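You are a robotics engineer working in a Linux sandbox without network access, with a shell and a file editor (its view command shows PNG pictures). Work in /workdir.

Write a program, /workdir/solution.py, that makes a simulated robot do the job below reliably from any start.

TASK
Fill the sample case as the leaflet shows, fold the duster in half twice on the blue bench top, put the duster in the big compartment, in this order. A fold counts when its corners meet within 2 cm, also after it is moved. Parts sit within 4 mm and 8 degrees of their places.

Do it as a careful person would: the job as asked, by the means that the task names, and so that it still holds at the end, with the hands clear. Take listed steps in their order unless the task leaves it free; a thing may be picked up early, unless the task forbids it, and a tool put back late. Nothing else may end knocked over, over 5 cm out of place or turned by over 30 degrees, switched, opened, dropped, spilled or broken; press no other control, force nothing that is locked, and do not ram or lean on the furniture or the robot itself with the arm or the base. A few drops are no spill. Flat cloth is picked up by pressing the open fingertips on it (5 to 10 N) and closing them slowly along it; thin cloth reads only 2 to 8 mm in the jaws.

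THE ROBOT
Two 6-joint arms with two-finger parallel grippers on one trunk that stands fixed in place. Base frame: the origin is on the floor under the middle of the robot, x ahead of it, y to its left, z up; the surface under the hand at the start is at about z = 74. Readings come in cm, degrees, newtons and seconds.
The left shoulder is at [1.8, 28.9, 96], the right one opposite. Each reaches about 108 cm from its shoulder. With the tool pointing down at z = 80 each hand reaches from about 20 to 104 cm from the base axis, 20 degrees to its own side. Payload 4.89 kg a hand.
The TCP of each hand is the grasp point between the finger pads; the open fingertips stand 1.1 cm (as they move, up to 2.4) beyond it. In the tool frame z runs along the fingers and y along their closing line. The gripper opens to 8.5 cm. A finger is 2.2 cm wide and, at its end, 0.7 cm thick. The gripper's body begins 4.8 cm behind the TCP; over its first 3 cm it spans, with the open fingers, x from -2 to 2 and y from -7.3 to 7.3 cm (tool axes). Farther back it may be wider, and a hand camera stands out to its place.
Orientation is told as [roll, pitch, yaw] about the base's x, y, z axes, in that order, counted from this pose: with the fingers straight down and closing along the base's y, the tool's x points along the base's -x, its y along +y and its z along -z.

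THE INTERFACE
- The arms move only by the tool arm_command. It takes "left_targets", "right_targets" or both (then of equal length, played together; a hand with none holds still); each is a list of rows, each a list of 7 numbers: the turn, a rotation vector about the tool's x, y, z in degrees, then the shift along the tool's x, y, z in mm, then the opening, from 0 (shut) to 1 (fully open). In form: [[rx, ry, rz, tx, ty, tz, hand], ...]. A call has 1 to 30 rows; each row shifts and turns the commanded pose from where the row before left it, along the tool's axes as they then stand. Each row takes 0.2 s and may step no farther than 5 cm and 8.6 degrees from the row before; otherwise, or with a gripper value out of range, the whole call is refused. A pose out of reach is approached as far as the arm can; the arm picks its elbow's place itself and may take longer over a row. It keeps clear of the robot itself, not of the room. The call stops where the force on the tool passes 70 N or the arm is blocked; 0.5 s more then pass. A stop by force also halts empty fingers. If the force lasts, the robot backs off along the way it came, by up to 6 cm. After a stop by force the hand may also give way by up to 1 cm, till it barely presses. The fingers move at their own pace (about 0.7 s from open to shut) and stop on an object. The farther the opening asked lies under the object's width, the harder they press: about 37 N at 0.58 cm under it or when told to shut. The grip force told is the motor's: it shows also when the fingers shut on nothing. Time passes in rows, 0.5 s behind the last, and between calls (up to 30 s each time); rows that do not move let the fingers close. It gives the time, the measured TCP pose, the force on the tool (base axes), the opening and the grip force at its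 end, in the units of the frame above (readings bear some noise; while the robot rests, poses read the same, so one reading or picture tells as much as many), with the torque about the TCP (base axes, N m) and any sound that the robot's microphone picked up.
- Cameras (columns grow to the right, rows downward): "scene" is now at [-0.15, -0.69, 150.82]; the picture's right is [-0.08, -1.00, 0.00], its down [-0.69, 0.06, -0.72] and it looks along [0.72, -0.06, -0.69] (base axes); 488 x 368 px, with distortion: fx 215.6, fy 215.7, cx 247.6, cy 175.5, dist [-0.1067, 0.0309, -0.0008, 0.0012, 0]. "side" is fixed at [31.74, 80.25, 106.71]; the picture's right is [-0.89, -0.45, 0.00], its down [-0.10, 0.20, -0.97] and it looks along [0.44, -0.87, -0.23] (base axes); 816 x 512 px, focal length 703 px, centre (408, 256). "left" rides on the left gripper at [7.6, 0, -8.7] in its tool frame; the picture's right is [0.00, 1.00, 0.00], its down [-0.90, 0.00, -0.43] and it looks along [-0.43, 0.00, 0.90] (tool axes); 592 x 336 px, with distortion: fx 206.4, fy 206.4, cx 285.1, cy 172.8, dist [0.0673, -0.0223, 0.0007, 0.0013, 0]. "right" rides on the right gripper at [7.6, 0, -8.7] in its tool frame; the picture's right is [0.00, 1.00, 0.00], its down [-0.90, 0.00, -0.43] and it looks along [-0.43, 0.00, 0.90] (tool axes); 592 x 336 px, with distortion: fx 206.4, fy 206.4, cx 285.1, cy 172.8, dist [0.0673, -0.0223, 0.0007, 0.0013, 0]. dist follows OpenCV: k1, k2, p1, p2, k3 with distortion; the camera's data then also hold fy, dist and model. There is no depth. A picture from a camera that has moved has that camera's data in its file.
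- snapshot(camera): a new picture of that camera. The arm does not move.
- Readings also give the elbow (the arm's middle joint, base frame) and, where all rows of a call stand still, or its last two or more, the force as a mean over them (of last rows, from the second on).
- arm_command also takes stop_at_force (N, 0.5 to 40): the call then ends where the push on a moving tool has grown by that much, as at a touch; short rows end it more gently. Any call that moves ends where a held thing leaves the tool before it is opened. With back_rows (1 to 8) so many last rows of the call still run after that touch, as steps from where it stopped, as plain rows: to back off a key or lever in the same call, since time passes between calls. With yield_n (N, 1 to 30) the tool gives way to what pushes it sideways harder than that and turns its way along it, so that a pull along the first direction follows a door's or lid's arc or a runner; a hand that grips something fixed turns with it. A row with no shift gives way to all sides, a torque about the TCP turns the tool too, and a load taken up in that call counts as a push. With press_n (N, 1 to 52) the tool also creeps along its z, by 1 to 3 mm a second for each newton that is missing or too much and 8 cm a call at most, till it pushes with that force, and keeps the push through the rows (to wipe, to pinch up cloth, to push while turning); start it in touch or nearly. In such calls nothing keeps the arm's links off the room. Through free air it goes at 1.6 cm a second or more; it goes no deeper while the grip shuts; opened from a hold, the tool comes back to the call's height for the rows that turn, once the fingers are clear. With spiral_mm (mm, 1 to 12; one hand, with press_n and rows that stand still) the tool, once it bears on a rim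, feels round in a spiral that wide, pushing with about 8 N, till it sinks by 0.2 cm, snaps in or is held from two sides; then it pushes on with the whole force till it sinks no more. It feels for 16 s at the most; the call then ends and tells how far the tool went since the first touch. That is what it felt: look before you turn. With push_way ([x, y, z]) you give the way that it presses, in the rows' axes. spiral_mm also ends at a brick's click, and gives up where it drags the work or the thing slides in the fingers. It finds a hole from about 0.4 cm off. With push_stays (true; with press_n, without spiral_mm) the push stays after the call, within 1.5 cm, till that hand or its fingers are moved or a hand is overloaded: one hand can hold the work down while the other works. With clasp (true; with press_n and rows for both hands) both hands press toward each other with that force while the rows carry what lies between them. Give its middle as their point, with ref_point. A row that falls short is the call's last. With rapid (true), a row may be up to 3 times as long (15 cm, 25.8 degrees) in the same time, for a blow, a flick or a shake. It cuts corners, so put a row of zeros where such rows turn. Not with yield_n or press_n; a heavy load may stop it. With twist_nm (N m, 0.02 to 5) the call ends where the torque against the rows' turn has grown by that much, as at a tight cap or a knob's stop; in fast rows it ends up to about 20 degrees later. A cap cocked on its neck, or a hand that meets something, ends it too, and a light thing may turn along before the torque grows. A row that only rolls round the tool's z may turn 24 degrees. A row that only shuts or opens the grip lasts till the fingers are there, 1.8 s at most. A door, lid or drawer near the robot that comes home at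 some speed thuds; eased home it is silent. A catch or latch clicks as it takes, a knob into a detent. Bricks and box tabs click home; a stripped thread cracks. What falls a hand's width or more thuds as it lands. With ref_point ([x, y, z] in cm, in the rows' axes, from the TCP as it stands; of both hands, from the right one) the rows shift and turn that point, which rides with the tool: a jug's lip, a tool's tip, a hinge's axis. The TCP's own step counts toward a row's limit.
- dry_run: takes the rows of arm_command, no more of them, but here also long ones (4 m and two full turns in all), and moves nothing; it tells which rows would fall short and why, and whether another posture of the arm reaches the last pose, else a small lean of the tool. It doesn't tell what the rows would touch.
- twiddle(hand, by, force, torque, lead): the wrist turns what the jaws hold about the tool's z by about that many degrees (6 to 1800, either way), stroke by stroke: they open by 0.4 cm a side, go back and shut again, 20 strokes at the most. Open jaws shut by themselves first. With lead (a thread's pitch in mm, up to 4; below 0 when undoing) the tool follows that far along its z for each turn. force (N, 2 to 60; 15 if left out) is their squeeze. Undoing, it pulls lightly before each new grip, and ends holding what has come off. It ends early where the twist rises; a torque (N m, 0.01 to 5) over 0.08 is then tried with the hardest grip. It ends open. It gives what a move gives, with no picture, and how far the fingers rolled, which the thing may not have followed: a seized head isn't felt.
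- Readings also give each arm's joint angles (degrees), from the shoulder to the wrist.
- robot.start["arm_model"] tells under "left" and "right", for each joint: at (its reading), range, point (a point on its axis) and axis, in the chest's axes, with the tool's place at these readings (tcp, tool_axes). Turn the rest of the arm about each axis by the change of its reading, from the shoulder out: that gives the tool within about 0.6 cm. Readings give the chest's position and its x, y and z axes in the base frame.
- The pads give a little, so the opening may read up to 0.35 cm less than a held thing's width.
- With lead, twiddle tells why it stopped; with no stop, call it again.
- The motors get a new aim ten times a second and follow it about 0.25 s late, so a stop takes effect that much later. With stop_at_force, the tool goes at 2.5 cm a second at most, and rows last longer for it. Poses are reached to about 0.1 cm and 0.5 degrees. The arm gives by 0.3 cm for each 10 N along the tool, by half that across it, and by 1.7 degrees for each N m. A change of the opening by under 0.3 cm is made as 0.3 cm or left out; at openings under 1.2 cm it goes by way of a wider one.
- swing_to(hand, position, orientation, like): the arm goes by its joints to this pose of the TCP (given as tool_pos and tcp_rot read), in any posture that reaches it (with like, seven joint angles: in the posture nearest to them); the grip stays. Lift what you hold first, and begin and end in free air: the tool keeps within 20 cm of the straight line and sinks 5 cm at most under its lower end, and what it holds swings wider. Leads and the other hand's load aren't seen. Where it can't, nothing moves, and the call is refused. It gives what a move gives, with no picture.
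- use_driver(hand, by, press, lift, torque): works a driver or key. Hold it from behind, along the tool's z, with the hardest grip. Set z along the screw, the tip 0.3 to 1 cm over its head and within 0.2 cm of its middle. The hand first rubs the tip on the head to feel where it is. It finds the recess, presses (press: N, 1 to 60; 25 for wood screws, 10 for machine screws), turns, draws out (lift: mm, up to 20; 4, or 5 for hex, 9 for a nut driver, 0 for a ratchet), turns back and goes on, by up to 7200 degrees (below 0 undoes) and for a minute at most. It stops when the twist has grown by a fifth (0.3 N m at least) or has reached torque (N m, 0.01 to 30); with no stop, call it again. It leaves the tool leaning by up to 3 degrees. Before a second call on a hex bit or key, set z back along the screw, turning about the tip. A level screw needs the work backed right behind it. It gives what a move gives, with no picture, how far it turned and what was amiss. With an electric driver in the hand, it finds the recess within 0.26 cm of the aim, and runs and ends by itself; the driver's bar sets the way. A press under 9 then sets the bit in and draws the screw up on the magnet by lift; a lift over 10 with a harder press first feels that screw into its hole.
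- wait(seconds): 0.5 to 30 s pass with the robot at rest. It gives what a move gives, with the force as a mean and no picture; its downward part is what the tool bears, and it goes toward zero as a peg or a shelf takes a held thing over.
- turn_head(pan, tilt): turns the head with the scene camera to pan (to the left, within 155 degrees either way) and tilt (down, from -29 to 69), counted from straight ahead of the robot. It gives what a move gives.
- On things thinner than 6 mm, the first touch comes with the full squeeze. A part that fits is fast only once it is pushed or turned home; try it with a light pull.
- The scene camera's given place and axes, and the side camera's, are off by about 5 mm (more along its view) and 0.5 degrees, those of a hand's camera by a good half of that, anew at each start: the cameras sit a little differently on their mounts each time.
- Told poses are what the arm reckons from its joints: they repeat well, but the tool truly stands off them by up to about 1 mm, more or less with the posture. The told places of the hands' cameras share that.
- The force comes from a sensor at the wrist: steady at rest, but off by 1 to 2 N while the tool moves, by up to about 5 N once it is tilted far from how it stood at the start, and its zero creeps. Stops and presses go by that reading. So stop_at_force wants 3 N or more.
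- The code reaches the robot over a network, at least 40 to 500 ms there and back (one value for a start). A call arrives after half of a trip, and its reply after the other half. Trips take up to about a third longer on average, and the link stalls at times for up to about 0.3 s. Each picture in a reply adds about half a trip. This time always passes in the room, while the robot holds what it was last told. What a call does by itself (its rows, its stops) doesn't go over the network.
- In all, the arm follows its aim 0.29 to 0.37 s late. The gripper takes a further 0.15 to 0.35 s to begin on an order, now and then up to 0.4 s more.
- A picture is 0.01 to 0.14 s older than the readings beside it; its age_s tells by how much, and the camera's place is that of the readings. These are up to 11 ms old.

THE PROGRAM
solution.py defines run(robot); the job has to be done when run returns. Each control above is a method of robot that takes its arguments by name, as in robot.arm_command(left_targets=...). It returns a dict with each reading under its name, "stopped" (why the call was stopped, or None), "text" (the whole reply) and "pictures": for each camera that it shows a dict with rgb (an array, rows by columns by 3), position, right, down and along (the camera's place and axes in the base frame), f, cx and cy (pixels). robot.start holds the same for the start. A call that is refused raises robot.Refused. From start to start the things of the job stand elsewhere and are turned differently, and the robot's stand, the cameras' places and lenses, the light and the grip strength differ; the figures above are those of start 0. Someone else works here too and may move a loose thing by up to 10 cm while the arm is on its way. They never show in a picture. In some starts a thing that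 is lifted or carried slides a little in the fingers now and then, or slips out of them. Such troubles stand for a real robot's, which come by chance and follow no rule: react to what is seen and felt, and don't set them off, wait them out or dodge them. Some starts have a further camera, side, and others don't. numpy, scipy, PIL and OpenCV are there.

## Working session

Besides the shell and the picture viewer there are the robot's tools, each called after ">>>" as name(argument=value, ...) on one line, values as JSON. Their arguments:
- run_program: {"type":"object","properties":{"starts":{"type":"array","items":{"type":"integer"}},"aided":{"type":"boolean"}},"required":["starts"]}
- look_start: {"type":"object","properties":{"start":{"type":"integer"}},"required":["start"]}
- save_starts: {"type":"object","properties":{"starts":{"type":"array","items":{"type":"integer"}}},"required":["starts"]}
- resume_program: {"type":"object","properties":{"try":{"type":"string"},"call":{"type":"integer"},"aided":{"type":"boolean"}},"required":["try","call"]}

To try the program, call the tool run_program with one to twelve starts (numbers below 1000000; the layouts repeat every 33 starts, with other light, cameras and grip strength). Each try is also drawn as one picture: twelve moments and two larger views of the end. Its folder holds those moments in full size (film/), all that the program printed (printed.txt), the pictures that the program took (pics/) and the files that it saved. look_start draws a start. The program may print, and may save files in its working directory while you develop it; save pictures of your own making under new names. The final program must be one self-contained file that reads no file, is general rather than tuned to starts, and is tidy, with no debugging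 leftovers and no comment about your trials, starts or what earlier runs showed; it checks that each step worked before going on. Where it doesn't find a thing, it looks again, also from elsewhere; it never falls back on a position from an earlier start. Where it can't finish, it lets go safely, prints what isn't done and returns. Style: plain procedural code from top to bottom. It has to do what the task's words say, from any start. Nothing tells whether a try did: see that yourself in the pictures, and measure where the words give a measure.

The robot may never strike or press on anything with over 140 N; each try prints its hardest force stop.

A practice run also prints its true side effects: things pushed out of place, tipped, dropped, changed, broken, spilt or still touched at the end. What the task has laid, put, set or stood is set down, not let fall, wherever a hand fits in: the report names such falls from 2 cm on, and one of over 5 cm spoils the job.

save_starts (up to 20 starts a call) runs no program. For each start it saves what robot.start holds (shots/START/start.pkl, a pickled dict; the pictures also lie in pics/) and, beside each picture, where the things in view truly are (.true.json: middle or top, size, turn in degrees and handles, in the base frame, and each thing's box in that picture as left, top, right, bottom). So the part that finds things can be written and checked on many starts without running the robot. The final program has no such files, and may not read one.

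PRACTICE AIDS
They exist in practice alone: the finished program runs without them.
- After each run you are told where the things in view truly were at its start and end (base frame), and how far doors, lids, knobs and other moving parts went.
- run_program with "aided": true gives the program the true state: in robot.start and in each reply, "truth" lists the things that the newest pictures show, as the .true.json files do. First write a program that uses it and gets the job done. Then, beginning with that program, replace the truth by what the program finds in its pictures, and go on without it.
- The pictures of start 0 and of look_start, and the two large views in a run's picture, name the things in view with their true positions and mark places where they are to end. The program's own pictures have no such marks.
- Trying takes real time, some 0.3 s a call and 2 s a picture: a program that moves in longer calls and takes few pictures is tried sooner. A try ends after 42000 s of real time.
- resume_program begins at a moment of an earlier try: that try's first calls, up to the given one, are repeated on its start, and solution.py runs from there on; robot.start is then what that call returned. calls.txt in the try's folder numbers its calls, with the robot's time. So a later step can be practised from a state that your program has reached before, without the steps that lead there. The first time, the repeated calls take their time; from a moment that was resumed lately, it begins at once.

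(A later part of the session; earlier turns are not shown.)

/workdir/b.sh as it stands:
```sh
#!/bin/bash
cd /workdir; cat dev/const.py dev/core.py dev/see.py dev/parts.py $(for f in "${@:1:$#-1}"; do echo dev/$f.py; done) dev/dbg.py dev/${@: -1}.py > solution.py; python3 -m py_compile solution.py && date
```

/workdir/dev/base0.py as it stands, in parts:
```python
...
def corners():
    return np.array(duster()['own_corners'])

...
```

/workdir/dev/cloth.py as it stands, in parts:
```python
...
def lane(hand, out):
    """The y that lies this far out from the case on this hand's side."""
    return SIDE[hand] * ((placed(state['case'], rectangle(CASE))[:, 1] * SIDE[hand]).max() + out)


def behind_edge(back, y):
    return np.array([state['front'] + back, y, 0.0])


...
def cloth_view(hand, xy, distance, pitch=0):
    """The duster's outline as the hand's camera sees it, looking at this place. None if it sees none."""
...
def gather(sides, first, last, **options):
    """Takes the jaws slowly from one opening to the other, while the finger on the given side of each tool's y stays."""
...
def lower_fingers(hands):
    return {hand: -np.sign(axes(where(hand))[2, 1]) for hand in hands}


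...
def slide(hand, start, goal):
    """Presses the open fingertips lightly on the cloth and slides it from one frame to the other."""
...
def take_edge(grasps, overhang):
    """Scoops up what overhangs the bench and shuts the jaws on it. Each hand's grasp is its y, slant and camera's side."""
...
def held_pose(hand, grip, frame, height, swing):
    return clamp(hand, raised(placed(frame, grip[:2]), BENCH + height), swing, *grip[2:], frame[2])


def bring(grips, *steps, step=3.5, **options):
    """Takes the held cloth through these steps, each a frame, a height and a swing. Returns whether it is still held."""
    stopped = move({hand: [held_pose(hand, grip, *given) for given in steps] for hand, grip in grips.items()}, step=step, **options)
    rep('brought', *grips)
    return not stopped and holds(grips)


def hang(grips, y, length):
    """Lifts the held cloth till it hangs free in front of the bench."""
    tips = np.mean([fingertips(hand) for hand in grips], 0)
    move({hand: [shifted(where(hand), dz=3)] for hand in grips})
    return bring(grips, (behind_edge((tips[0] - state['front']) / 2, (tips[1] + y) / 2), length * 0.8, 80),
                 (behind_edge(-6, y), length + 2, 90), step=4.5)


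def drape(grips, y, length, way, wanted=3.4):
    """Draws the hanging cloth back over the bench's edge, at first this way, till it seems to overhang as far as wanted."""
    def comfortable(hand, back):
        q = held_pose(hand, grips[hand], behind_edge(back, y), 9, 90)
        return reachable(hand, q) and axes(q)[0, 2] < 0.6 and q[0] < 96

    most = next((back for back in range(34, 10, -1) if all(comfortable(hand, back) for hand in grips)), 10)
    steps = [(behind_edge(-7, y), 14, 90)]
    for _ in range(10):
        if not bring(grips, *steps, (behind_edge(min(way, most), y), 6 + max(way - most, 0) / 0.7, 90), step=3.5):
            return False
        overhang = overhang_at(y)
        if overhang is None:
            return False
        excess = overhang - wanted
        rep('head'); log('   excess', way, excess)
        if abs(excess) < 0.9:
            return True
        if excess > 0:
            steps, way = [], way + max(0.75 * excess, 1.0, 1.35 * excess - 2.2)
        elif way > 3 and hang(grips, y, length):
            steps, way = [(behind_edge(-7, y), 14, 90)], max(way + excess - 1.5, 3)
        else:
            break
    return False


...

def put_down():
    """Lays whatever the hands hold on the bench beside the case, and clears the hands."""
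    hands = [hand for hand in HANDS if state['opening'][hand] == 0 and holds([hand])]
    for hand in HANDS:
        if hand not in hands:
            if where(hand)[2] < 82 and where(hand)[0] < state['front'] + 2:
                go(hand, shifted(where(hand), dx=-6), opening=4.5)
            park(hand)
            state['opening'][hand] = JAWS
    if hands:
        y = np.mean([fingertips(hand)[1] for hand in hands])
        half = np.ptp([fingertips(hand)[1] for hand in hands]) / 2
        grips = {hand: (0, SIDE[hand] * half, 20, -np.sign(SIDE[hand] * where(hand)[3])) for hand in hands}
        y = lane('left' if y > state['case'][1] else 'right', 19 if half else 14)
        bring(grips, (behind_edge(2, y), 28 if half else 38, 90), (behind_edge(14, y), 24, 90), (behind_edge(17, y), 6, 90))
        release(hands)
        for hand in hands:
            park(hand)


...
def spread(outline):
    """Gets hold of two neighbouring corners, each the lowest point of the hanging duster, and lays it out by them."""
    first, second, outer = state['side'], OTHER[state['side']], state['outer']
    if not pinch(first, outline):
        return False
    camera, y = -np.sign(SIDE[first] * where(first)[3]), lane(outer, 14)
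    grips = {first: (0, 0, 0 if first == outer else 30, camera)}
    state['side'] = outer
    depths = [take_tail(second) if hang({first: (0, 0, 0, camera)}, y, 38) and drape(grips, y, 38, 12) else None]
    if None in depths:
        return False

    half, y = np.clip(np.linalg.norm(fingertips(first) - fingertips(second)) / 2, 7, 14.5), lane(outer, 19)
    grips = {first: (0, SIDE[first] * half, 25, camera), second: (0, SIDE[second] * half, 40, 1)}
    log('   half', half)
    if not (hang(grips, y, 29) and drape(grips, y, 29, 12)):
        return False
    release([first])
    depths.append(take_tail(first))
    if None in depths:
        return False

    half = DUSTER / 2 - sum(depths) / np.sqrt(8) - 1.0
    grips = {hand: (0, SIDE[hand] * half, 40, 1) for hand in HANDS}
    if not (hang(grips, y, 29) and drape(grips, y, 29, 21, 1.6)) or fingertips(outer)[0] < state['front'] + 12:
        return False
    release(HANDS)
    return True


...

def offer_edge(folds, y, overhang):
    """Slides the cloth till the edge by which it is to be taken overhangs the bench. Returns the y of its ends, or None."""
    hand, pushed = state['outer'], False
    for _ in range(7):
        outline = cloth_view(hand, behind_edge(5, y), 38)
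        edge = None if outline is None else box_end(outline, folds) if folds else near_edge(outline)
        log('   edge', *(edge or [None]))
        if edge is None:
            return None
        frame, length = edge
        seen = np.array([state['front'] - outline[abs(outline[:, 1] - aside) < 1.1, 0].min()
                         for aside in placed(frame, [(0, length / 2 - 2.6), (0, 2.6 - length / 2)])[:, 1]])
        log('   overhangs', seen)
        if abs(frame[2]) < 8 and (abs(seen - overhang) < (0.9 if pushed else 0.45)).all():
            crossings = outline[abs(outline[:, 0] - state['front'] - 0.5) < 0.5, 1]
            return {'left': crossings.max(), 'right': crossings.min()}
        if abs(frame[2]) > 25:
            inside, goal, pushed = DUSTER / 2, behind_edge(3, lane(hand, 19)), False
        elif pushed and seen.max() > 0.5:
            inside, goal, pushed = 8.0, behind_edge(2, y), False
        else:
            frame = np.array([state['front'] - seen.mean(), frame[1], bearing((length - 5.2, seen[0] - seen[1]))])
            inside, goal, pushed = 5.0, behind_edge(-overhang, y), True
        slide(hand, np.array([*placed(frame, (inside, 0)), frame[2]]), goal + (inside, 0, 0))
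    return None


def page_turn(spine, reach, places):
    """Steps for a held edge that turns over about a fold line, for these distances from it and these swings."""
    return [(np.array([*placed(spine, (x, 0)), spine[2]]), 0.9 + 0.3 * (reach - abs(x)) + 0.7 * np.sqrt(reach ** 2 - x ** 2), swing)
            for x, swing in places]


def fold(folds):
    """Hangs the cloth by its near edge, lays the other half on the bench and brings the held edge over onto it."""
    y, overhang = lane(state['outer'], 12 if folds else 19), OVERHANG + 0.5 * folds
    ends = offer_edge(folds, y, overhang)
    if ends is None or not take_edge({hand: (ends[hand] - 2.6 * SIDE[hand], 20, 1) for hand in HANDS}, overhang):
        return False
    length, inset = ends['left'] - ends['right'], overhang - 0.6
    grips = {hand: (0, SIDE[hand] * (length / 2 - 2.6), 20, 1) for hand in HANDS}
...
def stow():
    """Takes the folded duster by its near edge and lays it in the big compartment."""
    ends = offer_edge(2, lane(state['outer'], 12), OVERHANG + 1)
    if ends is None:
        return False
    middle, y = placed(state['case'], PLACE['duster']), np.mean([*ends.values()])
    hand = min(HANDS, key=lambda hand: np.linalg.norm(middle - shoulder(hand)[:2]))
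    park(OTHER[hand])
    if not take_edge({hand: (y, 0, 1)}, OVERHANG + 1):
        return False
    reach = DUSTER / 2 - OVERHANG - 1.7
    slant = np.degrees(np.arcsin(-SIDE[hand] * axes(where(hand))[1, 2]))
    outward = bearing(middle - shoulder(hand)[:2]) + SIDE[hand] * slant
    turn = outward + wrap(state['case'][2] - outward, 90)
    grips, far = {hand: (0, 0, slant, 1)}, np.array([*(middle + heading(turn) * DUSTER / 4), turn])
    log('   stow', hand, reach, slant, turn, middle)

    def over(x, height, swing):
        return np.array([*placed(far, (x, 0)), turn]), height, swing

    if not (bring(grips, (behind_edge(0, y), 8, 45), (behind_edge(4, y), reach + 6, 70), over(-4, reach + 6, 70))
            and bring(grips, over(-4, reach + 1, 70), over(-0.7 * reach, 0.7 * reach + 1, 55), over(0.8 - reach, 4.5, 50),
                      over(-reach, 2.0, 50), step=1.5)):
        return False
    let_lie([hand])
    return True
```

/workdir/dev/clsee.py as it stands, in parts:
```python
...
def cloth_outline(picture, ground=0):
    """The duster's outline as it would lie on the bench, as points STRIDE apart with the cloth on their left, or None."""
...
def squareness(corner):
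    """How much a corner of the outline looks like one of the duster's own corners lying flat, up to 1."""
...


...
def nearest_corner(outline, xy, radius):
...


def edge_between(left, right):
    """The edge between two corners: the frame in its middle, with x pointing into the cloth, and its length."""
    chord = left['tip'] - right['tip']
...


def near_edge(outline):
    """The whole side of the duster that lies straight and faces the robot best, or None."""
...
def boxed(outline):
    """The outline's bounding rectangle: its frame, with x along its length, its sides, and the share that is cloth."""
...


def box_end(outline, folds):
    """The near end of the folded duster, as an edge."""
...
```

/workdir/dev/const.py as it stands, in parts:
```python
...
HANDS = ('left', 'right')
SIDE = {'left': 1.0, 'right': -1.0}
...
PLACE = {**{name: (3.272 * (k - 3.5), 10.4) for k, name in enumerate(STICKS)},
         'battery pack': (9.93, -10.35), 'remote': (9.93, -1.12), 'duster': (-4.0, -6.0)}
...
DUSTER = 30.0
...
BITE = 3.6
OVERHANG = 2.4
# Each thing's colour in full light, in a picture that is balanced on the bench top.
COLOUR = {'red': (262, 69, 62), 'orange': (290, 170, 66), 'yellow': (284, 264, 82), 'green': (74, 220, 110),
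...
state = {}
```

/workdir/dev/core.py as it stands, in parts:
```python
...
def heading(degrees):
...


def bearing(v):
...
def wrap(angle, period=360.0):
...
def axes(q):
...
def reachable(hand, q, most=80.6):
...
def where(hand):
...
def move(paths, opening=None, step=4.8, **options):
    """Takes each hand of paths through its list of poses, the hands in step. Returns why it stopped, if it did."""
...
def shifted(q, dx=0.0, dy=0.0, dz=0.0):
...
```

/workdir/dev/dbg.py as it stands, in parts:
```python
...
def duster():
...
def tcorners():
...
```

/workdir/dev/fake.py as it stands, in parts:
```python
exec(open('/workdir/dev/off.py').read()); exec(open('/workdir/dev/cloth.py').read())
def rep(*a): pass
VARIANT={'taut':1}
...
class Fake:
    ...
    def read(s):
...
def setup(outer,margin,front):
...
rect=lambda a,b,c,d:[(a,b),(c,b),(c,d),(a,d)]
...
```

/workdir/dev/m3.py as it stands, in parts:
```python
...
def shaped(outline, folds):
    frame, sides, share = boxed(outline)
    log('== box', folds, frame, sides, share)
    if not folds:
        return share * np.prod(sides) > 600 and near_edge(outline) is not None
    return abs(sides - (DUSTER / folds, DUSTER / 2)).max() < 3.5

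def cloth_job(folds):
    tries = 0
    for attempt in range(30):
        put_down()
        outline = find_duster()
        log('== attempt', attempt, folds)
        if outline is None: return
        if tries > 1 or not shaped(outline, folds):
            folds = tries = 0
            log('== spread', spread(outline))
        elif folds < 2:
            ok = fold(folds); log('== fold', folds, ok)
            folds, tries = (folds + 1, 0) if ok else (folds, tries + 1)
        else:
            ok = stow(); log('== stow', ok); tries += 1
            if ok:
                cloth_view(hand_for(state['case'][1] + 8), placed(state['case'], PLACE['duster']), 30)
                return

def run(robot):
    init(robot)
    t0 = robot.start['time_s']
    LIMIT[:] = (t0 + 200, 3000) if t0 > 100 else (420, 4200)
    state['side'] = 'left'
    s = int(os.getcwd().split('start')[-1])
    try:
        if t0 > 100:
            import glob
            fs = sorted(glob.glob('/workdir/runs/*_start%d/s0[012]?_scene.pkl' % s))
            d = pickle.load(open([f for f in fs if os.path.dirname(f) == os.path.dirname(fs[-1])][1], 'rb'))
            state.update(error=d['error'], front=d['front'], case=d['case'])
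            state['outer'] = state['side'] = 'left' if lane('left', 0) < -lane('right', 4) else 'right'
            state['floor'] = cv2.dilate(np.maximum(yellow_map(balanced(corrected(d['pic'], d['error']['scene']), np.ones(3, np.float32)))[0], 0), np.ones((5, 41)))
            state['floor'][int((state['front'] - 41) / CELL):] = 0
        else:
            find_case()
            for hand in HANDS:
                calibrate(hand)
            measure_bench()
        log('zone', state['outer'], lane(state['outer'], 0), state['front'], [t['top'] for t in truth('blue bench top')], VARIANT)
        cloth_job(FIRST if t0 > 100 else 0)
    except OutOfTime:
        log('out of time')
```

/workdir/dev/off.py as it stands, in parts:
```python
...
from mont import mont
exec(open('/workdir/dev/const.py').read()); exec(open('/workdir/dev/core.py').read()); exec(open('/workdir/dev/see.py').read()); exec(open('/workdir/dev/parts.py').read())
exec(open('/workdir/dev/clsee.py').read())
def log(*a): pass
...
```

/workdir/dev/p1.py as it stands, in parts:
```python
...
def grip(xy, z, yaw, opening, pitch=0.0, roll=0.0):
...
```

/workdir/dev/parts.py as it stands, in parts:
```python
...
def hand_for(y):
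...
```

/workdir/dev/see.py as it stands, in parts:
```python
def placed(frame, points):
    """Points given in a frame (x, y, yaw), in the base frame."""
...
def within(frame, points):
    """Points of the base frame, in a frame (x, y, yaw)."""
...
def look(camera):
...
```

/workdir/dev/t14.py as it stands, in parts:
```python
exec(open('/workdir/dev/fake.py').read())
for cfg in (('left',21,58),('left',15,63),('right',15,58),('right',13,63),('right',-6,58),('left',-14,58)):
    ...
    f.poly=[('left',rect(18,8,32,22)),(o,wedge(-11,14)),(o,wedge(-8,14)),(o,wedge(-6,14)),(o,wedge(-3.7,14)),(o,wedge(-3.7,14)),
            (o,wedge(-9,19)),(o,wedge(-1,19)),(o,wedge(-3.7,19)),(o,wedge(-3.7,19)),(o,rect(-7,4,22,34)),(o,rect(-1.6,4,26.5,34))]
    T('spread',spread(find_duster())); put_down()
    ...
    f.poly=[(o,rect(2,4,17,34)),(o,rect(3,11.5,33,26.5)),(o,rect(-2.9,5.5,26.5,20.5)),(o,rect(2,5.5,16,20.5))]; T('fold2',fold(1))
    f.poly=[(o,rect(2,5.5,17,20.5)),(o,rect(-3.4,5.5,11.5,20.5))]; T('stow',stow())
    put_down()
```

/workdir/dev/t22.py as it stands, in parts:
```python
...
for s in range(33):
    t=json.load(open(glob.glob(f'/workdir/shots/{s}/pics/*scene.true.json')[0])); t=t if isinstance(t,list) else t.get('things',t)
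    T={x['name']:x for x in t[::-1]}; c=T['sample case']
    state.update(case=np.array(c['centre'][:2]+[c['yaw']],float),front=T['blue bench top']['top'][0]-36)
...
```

View /workdir/tmp/a.png

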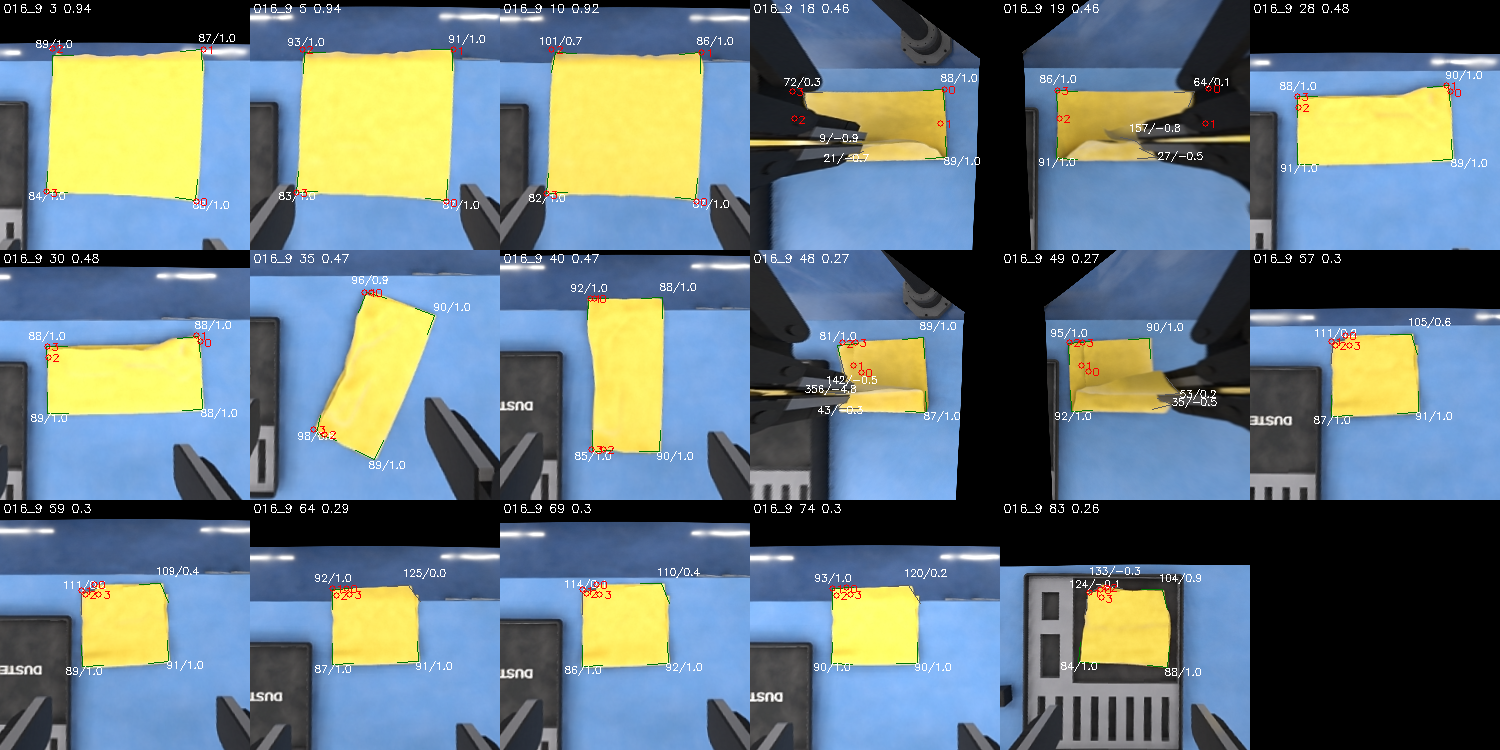

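```bash
cd /workdir; python3 - <<'E'
def sub(f,a,b):
    s=open(f).read(); assert s.count(a)==1,(f,a,s.count(a)); open(f,'w').write(s.replace(a,b))
c='dev/cloth.py'
s=open(c).read()
s=s.replace("drape(grips, y, 29, 21, 1.6)","drape(grips, y, 29, 23, 0.2)")
a=s.index('def offer_edge')
s=s[:a]+'''def offer_edge(folds, y, overhang):
    """Slides the cloth till the edge by which it is to be taken overhangs the bench. Returns the y of its ends, or None."""
    hand, pushed = state['outer'], False
    for _ in range(7):
        outline = cloth_view(hand, behind_edge(5, y), 38)
        edge = None if outline is None else box_end(outline, folds) if folds else near_edge(outline)
        log('   edge', *(edge or [None]))
        if edge is None:
            return None
        frame, length = edge
        seen = np.array([state['front'] - outline[abs(outline[:, 1] - aside) < 1.1, 0].min()
                         for aside in placed(frame, [(0, length / 2 - MARGIN), (0, MARGIN - length / 2)])[:, 1]])
        log('   overhangs', seen)
        if pushed and abs(frame[2]) < 8 and (abs(seen - overhang + 0.25) < 0.75).all():
            crossings = outline[abs(outline[:, 0] - state['front'] - 0.5) < 0.5, 1]
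            return {'left': crossings.max(), 'right': crossings.min()}
        if abs(frame[2]) > 15:
            inside, goal, pushed = DUSTER / (4 if folds == 2 else 2), behind_edge(2, lane(hand, 19) if abs(frame[2]) > 40 else y), False
        elif seen.max() > 1.3:
            inside, goal, pushed = 8.0, behind_edge(2, y), False
        else:
            frame[[0, 2]] = state['front'] - seen.mean(), bearing((length - 2 * MARGIN, seen[0] - seen[1])) if not folds else frame[2]
            inside, goal, pushed = 5.0, behind_edge(-overhang, y), True
        slide(hand, np.array([*placed(frame, (inside, 0)), frame[2]]), goal + (inside, 0, 0))
    return None


def take_near_edge(folds, y):
    """Takes the cloth by both ends of its near edge. Returns the grips and how deep it lies in the jaws, or None."""
    overhang = OVERHANG + 0.4 * folds
    ends = offer_edge(folds, y, overhang)
    if ends is None or not take_edge({hand: (ends[hand] - MARGIN * SIDE[hand], 20, 1) for hand in HANDS}, overhang):
        return None
    return {hand: (0, SIDE[hand] * ((ends['left'] - ends['right']) / 2 - MARGIN), 20, 1) for hand in HANDS}, overhang - 0.6


def let_lie(turn, rise):
    """Opens the jaws a little and draws the lower fingers out sideways from under the cloth's corners."""
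    gather(lower_fingers(HANDS), 0.0, 3.0)
    rep('opened', *HANDS)
    move({hand: [shifted(where(hand), *(heading(turn + 90) * SIDE[hand] * (MARGIN + 2.3)), rise)] for hand in HANDS}, step=0.8)
    rep('released', *HANDS)


def along(frame, *steps):
    """Steps for the held cloth, each given as a distance along the frame's x, a height and a swing."""
    return [(np.array([*placed(frame, (x, 0)), frame[2]]), height, swing) for x, height, swing in steps]


def fold(folds):
    """Hangs the cloth by its near edge, lays the other half on the bench and brings the held edge over onto it."""
    y = lane(state['outer'], 12 if folds else 19)
    hold = take_near_edge(folds, y)
    if hold is None:
        return False
    grips, inset = hold
    half = grips['left'][1] + MARGIN
    for _ in range(2):
        if not (hang(grips, y, DUSTER - inset) and bring(grips, *along(behind_edge(0, y), (-7, 17, 90), (24, 11, 90)), step=3.0)
                and bring(grips, *along(behind_edge(0, y), (19, 11, 88), (14, 10.5, 80), (11.5, 9.5, 72)), step=2.0)):
            return False
        below = [nearest_corner(cloth_outline(look(hand)), placed(behind_edge(2.5, y), (0, SIDE[hand] * half)), 6) for hand in HANDS]
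        rep('below')
        log('   below', *[c and (np.round(c['tip'], 1).tolist(), round(c['angle']), round(squareness(c), 2)) for c in below])
        if all(corner is not None and abs(corner['angle'] - 90) < 25 for corner in below) and abs(edge_between(*below)[1] - 2 * half) < 2.5:
            frame = edge_between(*below)[0]
            log('   insets', np.array([placed(frame, grip[:2])[0] - state['front'] - 24 + DUSTER - 6.3 for grip in grips.values()]), inset)
            if not bring(grips, *along(frame, (inset + 3.5, 5.0, 55), (inset + 1, 2.5, 45), (inset, 1.2 + 0.3 * folds, 42)), step=1.2):
                return False
            let_lie(frame[2], 0.5)
            return True
    return False


def stow():
    """Takes the folded duster by its loose edges and lays it in the big compartment, the far side first."""
    y = lane(state['outer'], 12)
    hold = take_near_edge(2, y)
    if hold is None:
        return False
    grips, inset = hold
    reach, turn = DUSTER / 2 - 0.5 - inset, wrap(state['case'][2], 90)
    far = np.array([*(placed(state['case'], PLACE['duster']) + heading(turn) * DUSTER / 4), turn])
    log('   stow', placed(state['case'], PLACE['duster']), turn)
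    if not (bring(grips, *along(behind_edge(0, y), (1, 8, 45), (5, reach + 6, 70)), *along(far, (-4, reach + 6, 70)))
            and bring(grips, *along(far, (-4, reach + 1, 70), (-0.7 * reach, 0.7 * reach + 1, 55), (0.8 - reach, 4.5, 48), (-reach, 2.0, 45)),
                      step=1.5)):
        return False
    let_lie(turn, 2.0)
    return True
'''
open(c,'w').write(s)
sub('dev/const.py',"OVERHANG = 2.4","OVERHANG = 2.4\nMARGIN = 2.3")
open('dev/clsee.py','a').write('''

def fold_measures(outline):
    """The folded duster's width along the bench's edge, and its depth near each of its two sides."""
    frame = boxed(outline)[0]
    frame[2] = wrap(frame[2], 90)
    depth, side = within(frame, outline).T
    return np.ptp(side), *(np.ptp(depth[abs(side - end) < 2.5]) for end in (side.max(), side.min()))
''')
sub('dev/m3.py',"log('== box', folds, frame, sides, share)","""log('== box', folds, frame, sides, share)
    C = tcorners() if duster() else np.zeros((4, 3))
    if folds: log('== fit', np.array(fold_measures(outline)), np.array([np.linalg.norm((C[a] - C[b])[:2]) for a, b in ((0, 1), (2, 3), (1, 2), (3, 0), (0, 2), (1, 3))]))""")
sub('dev/m3.py',"> 600 and","> 540 and")
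sub('dev/m3.py',"""                cloth_view(hand_for(state['case'][1] + 8), placed(state['case'], PLACE['duster']), 30)
""","""                put_down()
                shaped(cloth_view(hand_for(state['case'][1] + 8), placed(state['case'], PLACE['duster']), 34), 2)
""")
sub('dev/m3.py',"else (420, 4200)","else (520, 5400)")
s=open('dev/t14.py').read().replace("rect(-1.6,4,26.5,34))","rect(-0.2,4,26.5,34))").replace("rect(-3.4,5.5,11.5","rect(-3.1,5.5,11.5")
open('dev/t14.py','w').write(s)
E
python3 dev/t14.py 2>&1 | cut -c1-200 
cat > dev/t23.py <<'E'
exec(open('/workdir/dev/fake.py').read())
import json
for s in range(33):
    t=json.load(open(glob.glob(f'/workdir/shots/{s}/pics/*scene.true.json')[0])); t=t if isinstance(t,list) else t.get('things',t)
    T={x['name']:x for x in t[::-1]}; c=T['sample case']
    f=setup('left',0,T['blue bench top']['top'][0]-36); state.update(case=np.array(c['centre'][:2]+[c['yaw']],float))
    if np.linalg.norm(placed(state['case'],PLACE['duster'])-T['big compartment']['top'][:2])>1: state['case'][2]+=180
    o=state['outer']='left' if lane('left', 0) < -lane('right', 4) else 'right'
    f.poly=[(o,rect(2,5,16.5,19)),(o,rect(-3.1,5,11.5,19))]; print(s,stow(),np.linalg.norm(placed(state['case'],PLACE['duster'])-T['big compartment']['top'][:2]).round(1),*[where(h)[3:].round() for h in HANDS]); put_down()
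E
python3 dev/t23.py | cut -c1-150
```

```text
('left', 21, 58)
   bench near spread/release (np.float64(0.6), 'cam')
   bench near spread/release/jaws (np.float64(0.6), 'cam')
  spread True 80
  fold True 130
  fold2 True 195
  stow True 238
('left', 15, 63)
   unreachable spread/drape/bring right [92.   20.57 83.55 90.   -0.   40.  ] [ 87.57  20.81 104.48  53.07 -63.62]
   unreachable spread/release right [92.   20.57 79.35 90.   -0.   40.  ] [ 87.51  20.81 107.23  53.07 -63.62]
   unreachable spread/release/jaws right [92.   20.57 79.35 90.   -0.   40.  ] [ 87.51  20.81 107.23  53.07 -63.62]
   unreachable spread/release right [92.   15.42 85.47 90.   -0.   40.  ] [ 85.2   17.91 100.76  52.29 -67.13]
  spread True 81
   unreachable put_down/park/travel right [89.78 11.4  90.56 85.   -0.   37.78] [ 82.3   16.37  94.26  54.   -64.61]
  fold True 131
  fold2 True 194
  stow True 238
('right', 15, 58)
  spread True 84
  fold True 134
  fold2 True 198
  stow True 240
('right', 13, 63)
   bench near spread/release (np.float64(0.4), 'cam')
   bench near spread/release/jaws (np.float64(0.4), 'cam')
  spread True 80
   unreachable put_down/park/travel right [ 93.   -50.56  90.    90.    -0.    40.  ] [  81.36  -24.03   65.39   54.05 -120.2 ]
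  fold True 131
  fold2 True 194
  stow True 237
('right', -6, 58)
  spread True 81
  fold True 130
  fold2 True 193
  stow True 235
('left', -14, 58)
  spread True 80
  fold True 130
  fold2 True 193
  stow True 235
0 True 0.1 [-113.   36.  -33.] [83. 47. 10.]
1 True 0.1 [-102.   41.  -25.] [94. 44. 19.]
2 True 0.0 [-102.   41.  -25.] [94. 44. 19.]
3 True 0.0 [-101.   42.  -24.] [95. 44. 20.]
4 True 0.0 [-106.   39.  -28.] [90. 46. 16.]
5 True 0.1 [-94.  44. -19.] [102.  41.  25.]
6 True 0.0 [-106.   39.  -28.] [90. 46. 16.]
7 True 0.0 [-81.  48.  -9.] [115.  35.  34.]
8 True 0.1 [-91.  45. -17.] [105.  40.  27.]
9 True 0.1 [-99.  43. -23.] [97. 43. 21.]
10 True 0.1 [-95.  44. -20.] [101.  42.  24.]
11 True 0.0 [-98.  43. -22.] [98. 43. 22.]
12 True 0.1 [-103.   41.  -26.] [93. 45. 18.]
13 True 0.1 [-97.  43. -21.] [99. 43. 23.]
14 True 0.0 [-99.  43. -23.] [97. 43. 21.]
15 True 0.0 [-94.  44. -19.] [102.  41.  25.]
16 True 0.0 [-101.   42.  -24.] [95. 44. 20.]
17 True 0.0 [-95.  44. -20.] [101.  42.  24.]
18 True 0.0 [-101.   42.  -24.] [95. 44. 20.]
19 True 0.1 [-96.  44. -21.] [100.  42.  24.]
20 True 0.0 [-97.  43. -21.] [99. 43. 23.]
21 True 0.1 [-108.   39.  -29.] [88. 46. 14.]
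22 True 0.1 [-92.  45. -18.] [104.  40.  27.]
23 True 0.0 [-96.  44. -21.] [100.  42.  24.]
24 True 0.0 [-106.   39.  -28.] [90. 46. 16.]
25 True 0.0 [-103.   41.  -26.] [93. 45. 18.]
26 True 0.1 [-100.   42.  -24.] [96. 44. 21.]
27 True 0.1 [-92.  45. -18.] [104.  40.  27.]
28 True 0.1 [-97.  43. -21.] [99. 43. 23.]
29 True 0.1 [-101.   42.  -24.] [95. 44. 20.]
30 True 0.0 [-100.   42.  -24.] [96. 44. 21.]
31 True 0.1 [-115.   35.  -34.] [81. 48.  9.]
32 True 0.0 [-104.   40.  -27.] [92. 45. 18.]
```

```bash
cd /workdir; python3 - <<'E'
def sub(f,a,b):
    s=open(f).read(); assert s.count(a)==1,(f,a,s.count(a)); open(f,'w').write(s.replace(a,b))
c='dev/cloth.py'
sub(c,'''    def comfortable(hand, back):
        q = held_pose(hand, grips[hand], behind_edge(back, y), 9, 90)
        return reachable(hand, q) and axes(q)[0, 2] < 0.6 and q[0] < 96

    most = next((back for back in range(34, 10, -1) if all(comfortable(hand, back) for hand in grips)), 10)''','''    def comfortable(hand, back):
        q = held_pose(hand, grips[hand], behind_edge(back, y), 5, 90)
        return reachable(hand, q) and axes(q)[0, 2] < 0.6 and axes(q)[2, 2] < -0.55 and q[0] < 92

    most = next((back for back in range(34, 10, -1) if all(comfortable(hand, back) for hand in grips)), 10)''')
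sub(c,"    steps = [(behind_edge(-7, y), 14, 90)]\n    for _ in range(10):","    log('   most', most)\n    steps = [(behind_edge(-7, y), 14, 90)]\n    for _ in range(10):")
E
sed -i 's/^def rep(\*a): pass/def rep(*a): pass\ndef log(*a):\n    if a[0]=="   most": print("  most",a[1],end="")/' dev/fake.py; python3 dev/t14.py 2>&1 | cut -c1-200 | grep -v "fold.* True\|stow True"; ./b.sh clsee cloth m3
```

```text
('left', 21, 58)
  most 33  most 30  most 29   bench near spread/release (np.float64(0.6), 'cam')
   bench near spread/release/jaws (np.float64(0.6), 'cam')
  spread True 80
('left', 15, 63)
  most 28  most 28  most 28   bench near spread/release (np.float64(0.7), 'cam')
   bench near spread/release/jaws (np.float64(0.7), 'cam')
  spread True 81
('right', 15, 58)
  most 28  most 33  most 33  spread True 81
('right', 13, 63)
  most 25  most 28  most 28   bench near spread/release (np.float64(1.1), 'cam')
   bench near spread/release/jaws (np.float64(1.1), 'cam')
  spread True 80
('right', -6, 58)
  most 34  most 33  most 33  spread True 81
('left', -14, 58)
  most 34  most 33  most 33  spread True 84
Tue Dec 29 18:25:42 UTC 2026
```

```bash
cd /workdir && ls && wc -l dev/*.py solution.py && cat b.sh && cat dev/m3.py && cat dev/dbg.py
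```

```text
__pycache__
b.sh
cv.py
cz.py
dev
lg.py
mont.py
pics
raw.py
runs
shots
solution.py
start0
summ.py
tl.py
tmp
vw.py
   112 dev/base0.py
    45 dev/cl0.py
   368 dev/cloth.py
   309 dev/cloth_v1.py
   374 dev/cloth_v2.py
   373 dev/cloth_v3.py
   113 dev/clsee.py
    74 dev/clsee_v1.py
    45 dev/const.py
   223 dev/core.py
   218 dev/core_v1.py
    31 dev/dbg.py
    16 dev/e1.py
    24 dev/e2.py
    39 dev/e3.py
    59 dev/e4.py
    27 dev/e5.py
    19 dev/e6.py
    79 dev/fake.py
    12 dev/lay.py
     7 dev/m1.py
    49 dev/m2.py
    56 dev/m3.py
    47 dev/off.py
    97 dev/p1.py
   382 dev/parts.py
   321 dev/see.py
    16 dev/t1.py
    10 dev/t10.py
    15 dev/t11.py
    37 dev/t12.py
    30 dev/t13.py
    10 dev/t14.py
    13 dev/t15.py
     8 dev/t16.py
    15 dev/t17.py
     7 dev/t18.py
    22 dev/t19.py
    22 dev/t2.py
    16 dev/t20.py
    12 dev/t21.py
     9 dev/t22.py
     9 dev/t23.py
    16 dev/t3.py
    14 dev/t4.py
     9 dev/t5.py
    25 dev/t6.py
    10 dev/t7.py
    34 dev/t8.py
    15 dev/t9.py
     8 dev/t_kin.py
  1539 solution.py
  5440 total
#!/bin/bash
cd /workdir; cat dev/const.py dev/core.py dev/see.py dev/parts.py $(for f in "${@:1:$#-1}"; do echo dev/$f.py; done) dev/dbg.py dev/${@: -1}.py > solution.py; python3 -m py_compile solution.py && date

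VARIANT = {}
FIRST = 0
def shaped(outline, folds):
    frame, sides, share = boxed(outline)
    log('== box', folds, frame, sides, share)
    C = tcorners() if duster() else np.zeros((4, 3))
    if folds: log('== fit', np.array(fold_measures(outline)), np.array([np.linalg.norm((C[a] - C[b])[:2]) for a, b in ((0, 1), (2, 3), (1, 2), (3, 0), (0, 2), (1, 3))]))
    if not folds:
        return share * np.prod(sides) > 540 and near_edge(outline) is not None
    return abs(sides - (DUSTER / folds, DUSTER / 2)).max() < 3.5

def cloth_job(folds):
    tries = 0
    for attempt in range(30):
        put_down()
        outline = find_duster()
        log('== attempt', attempt, folds)
        if outline is None: return
        if tries > 1 or not shaped(outline, folds):
            folds = tries = 0
            log('== spread', spread(outline))
        elif folds < 2:
            ok = fold(folds); log('== fold', folds, ok)
            folds, tries = (folds + 1, 0) if ok else (folds, tries + 1)
        else:
            ok = stow(); log('== stow', ok); tries += 1
            if ok:
                put_down()
                shaped(cloth_view(hand_for(state['case'][1] + 8), placed(state['case'], PLACE['duster']), 34), 2)
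                return

def run(robot):
    init(robot)
    t0 = robot.start['time_s']
    LIMIT[:] = (t0 + 200, 3000) if t0 > 100 else (520, 5400)
    state['side'] = 'left'
    s = int(os.getcwd().split('start')[-1])
    try:
        if t0 > 100:
            import glob
            fs = sorted(glob.glob('/workdir/runs/*_start%d/s0[012]?_scene.pkl' % s))
            d = pickle.load(open([f for f in fs if os.path.dirname(f) == os.path.dirname(fs[-1])][1], 'rb'))
            state.update(error=d['error'], front=d['front'], case=d['case'])
            state['outer'] = state['side'] = 'left' if lane('left', 0) < -lane('right', 4) else 'right'
            state['floor'] = cv2.dilate(np.maximum(yellow_map(balanced(corrected(d['pic'], d['error']['scene']), np.ones(3, np.float32)))[0], 0), np.ones((5, 41)))
            state['floor'][int((state['front'] - 41) / CELL):] = 0
        else:
            find_case()
            for hand in HANDS:
                calibrate(hand)
            measure_bench()
        log('zone', state['outer'], lane(state['outer'], 0), state['front'], [t['top'] for t in truth('blue bench top')], VARIANT)
        cloth_job(FIRST if t0 > 100 else 0)
    except OutOfTime:
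        log('out of time')

import pickle, time, os
T0 = time.time()
def log(*a):
    with open('log.txt', 'a') as f:
        print(*[np.round(x, 2).tolist() if isinstance(x, (np.ndarray, float)) else x for x in a], file=f)
def truth(name):
    return [t for t in state['now'].get('truth') or [] if t['name'] == name]
def duster():
    t = truth('duster'); return t[0] if t else None
def tcorners():
    return np.array(duster()['own_corners'])
def rep(tag, *hands):
    st = state['now']; d = duster()
    log(tag, '#%d' % state.get('n', 0), 't', st['time_s'], 'real', int(time.time() - T0), *[x for h in hands for x in (h[0], np.round(where(h), 1), 'F', st[h + '_wrist_force'], 'gap', gap(h))], (st['stopped'] or '')[:20], d and (d['own_corners'], d['lies_open'], d.get('top_z')))
_call = call
LIMIT = [900, 4000]
class OutOfTime(Exception): pass
def call(name, **kw):
    if state['now']['time_s'] > LIMIT[0] or time.time() - T0 > LIMIT[1]: raise OutOfTime()
    r = _call(name, **kw)
    state['n'] = state.get('n', 0) + 1
    if name == 'snapshot':
        pickle.dump({'pic': r['pictures'][kw['camera']], 'now': {k: v for k, v in state['now'].items() if k not in ('pictures', 'text', 'arm_model')}, 'error': {k: v.copy() for k, v in state['error'].items()}, 'front': state.get('front'), 'case': state['case']}, open('s%03d_%s.pkl' % (state['n'], kw['camera']), 'wb'))
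    if r.get('stopped') and 'as much as was asked' not in r['stopped']: log('   stopped:', r['stopped'][:100].replace('the force on the tool changed by as much as was asked','touch').split(';')[0])
    return r
DEBUG = 0
def init(robot):
    state.update(robot=robot, now=dict(robot.start), case=None, parts={}, seated=set(), hindered=set(),
                 error={h: np.zeros(6) for h in (*HANDS, 'scene')}, gain={h: np.ones(3, np.float32) for h in (*HANDS, 'scene')})
    state['opening'] = {h: (robot.start[h + '_finger_gap'] if robot.start[h + '_grip_force'] < 5 else 0) for h in HANDS}
```

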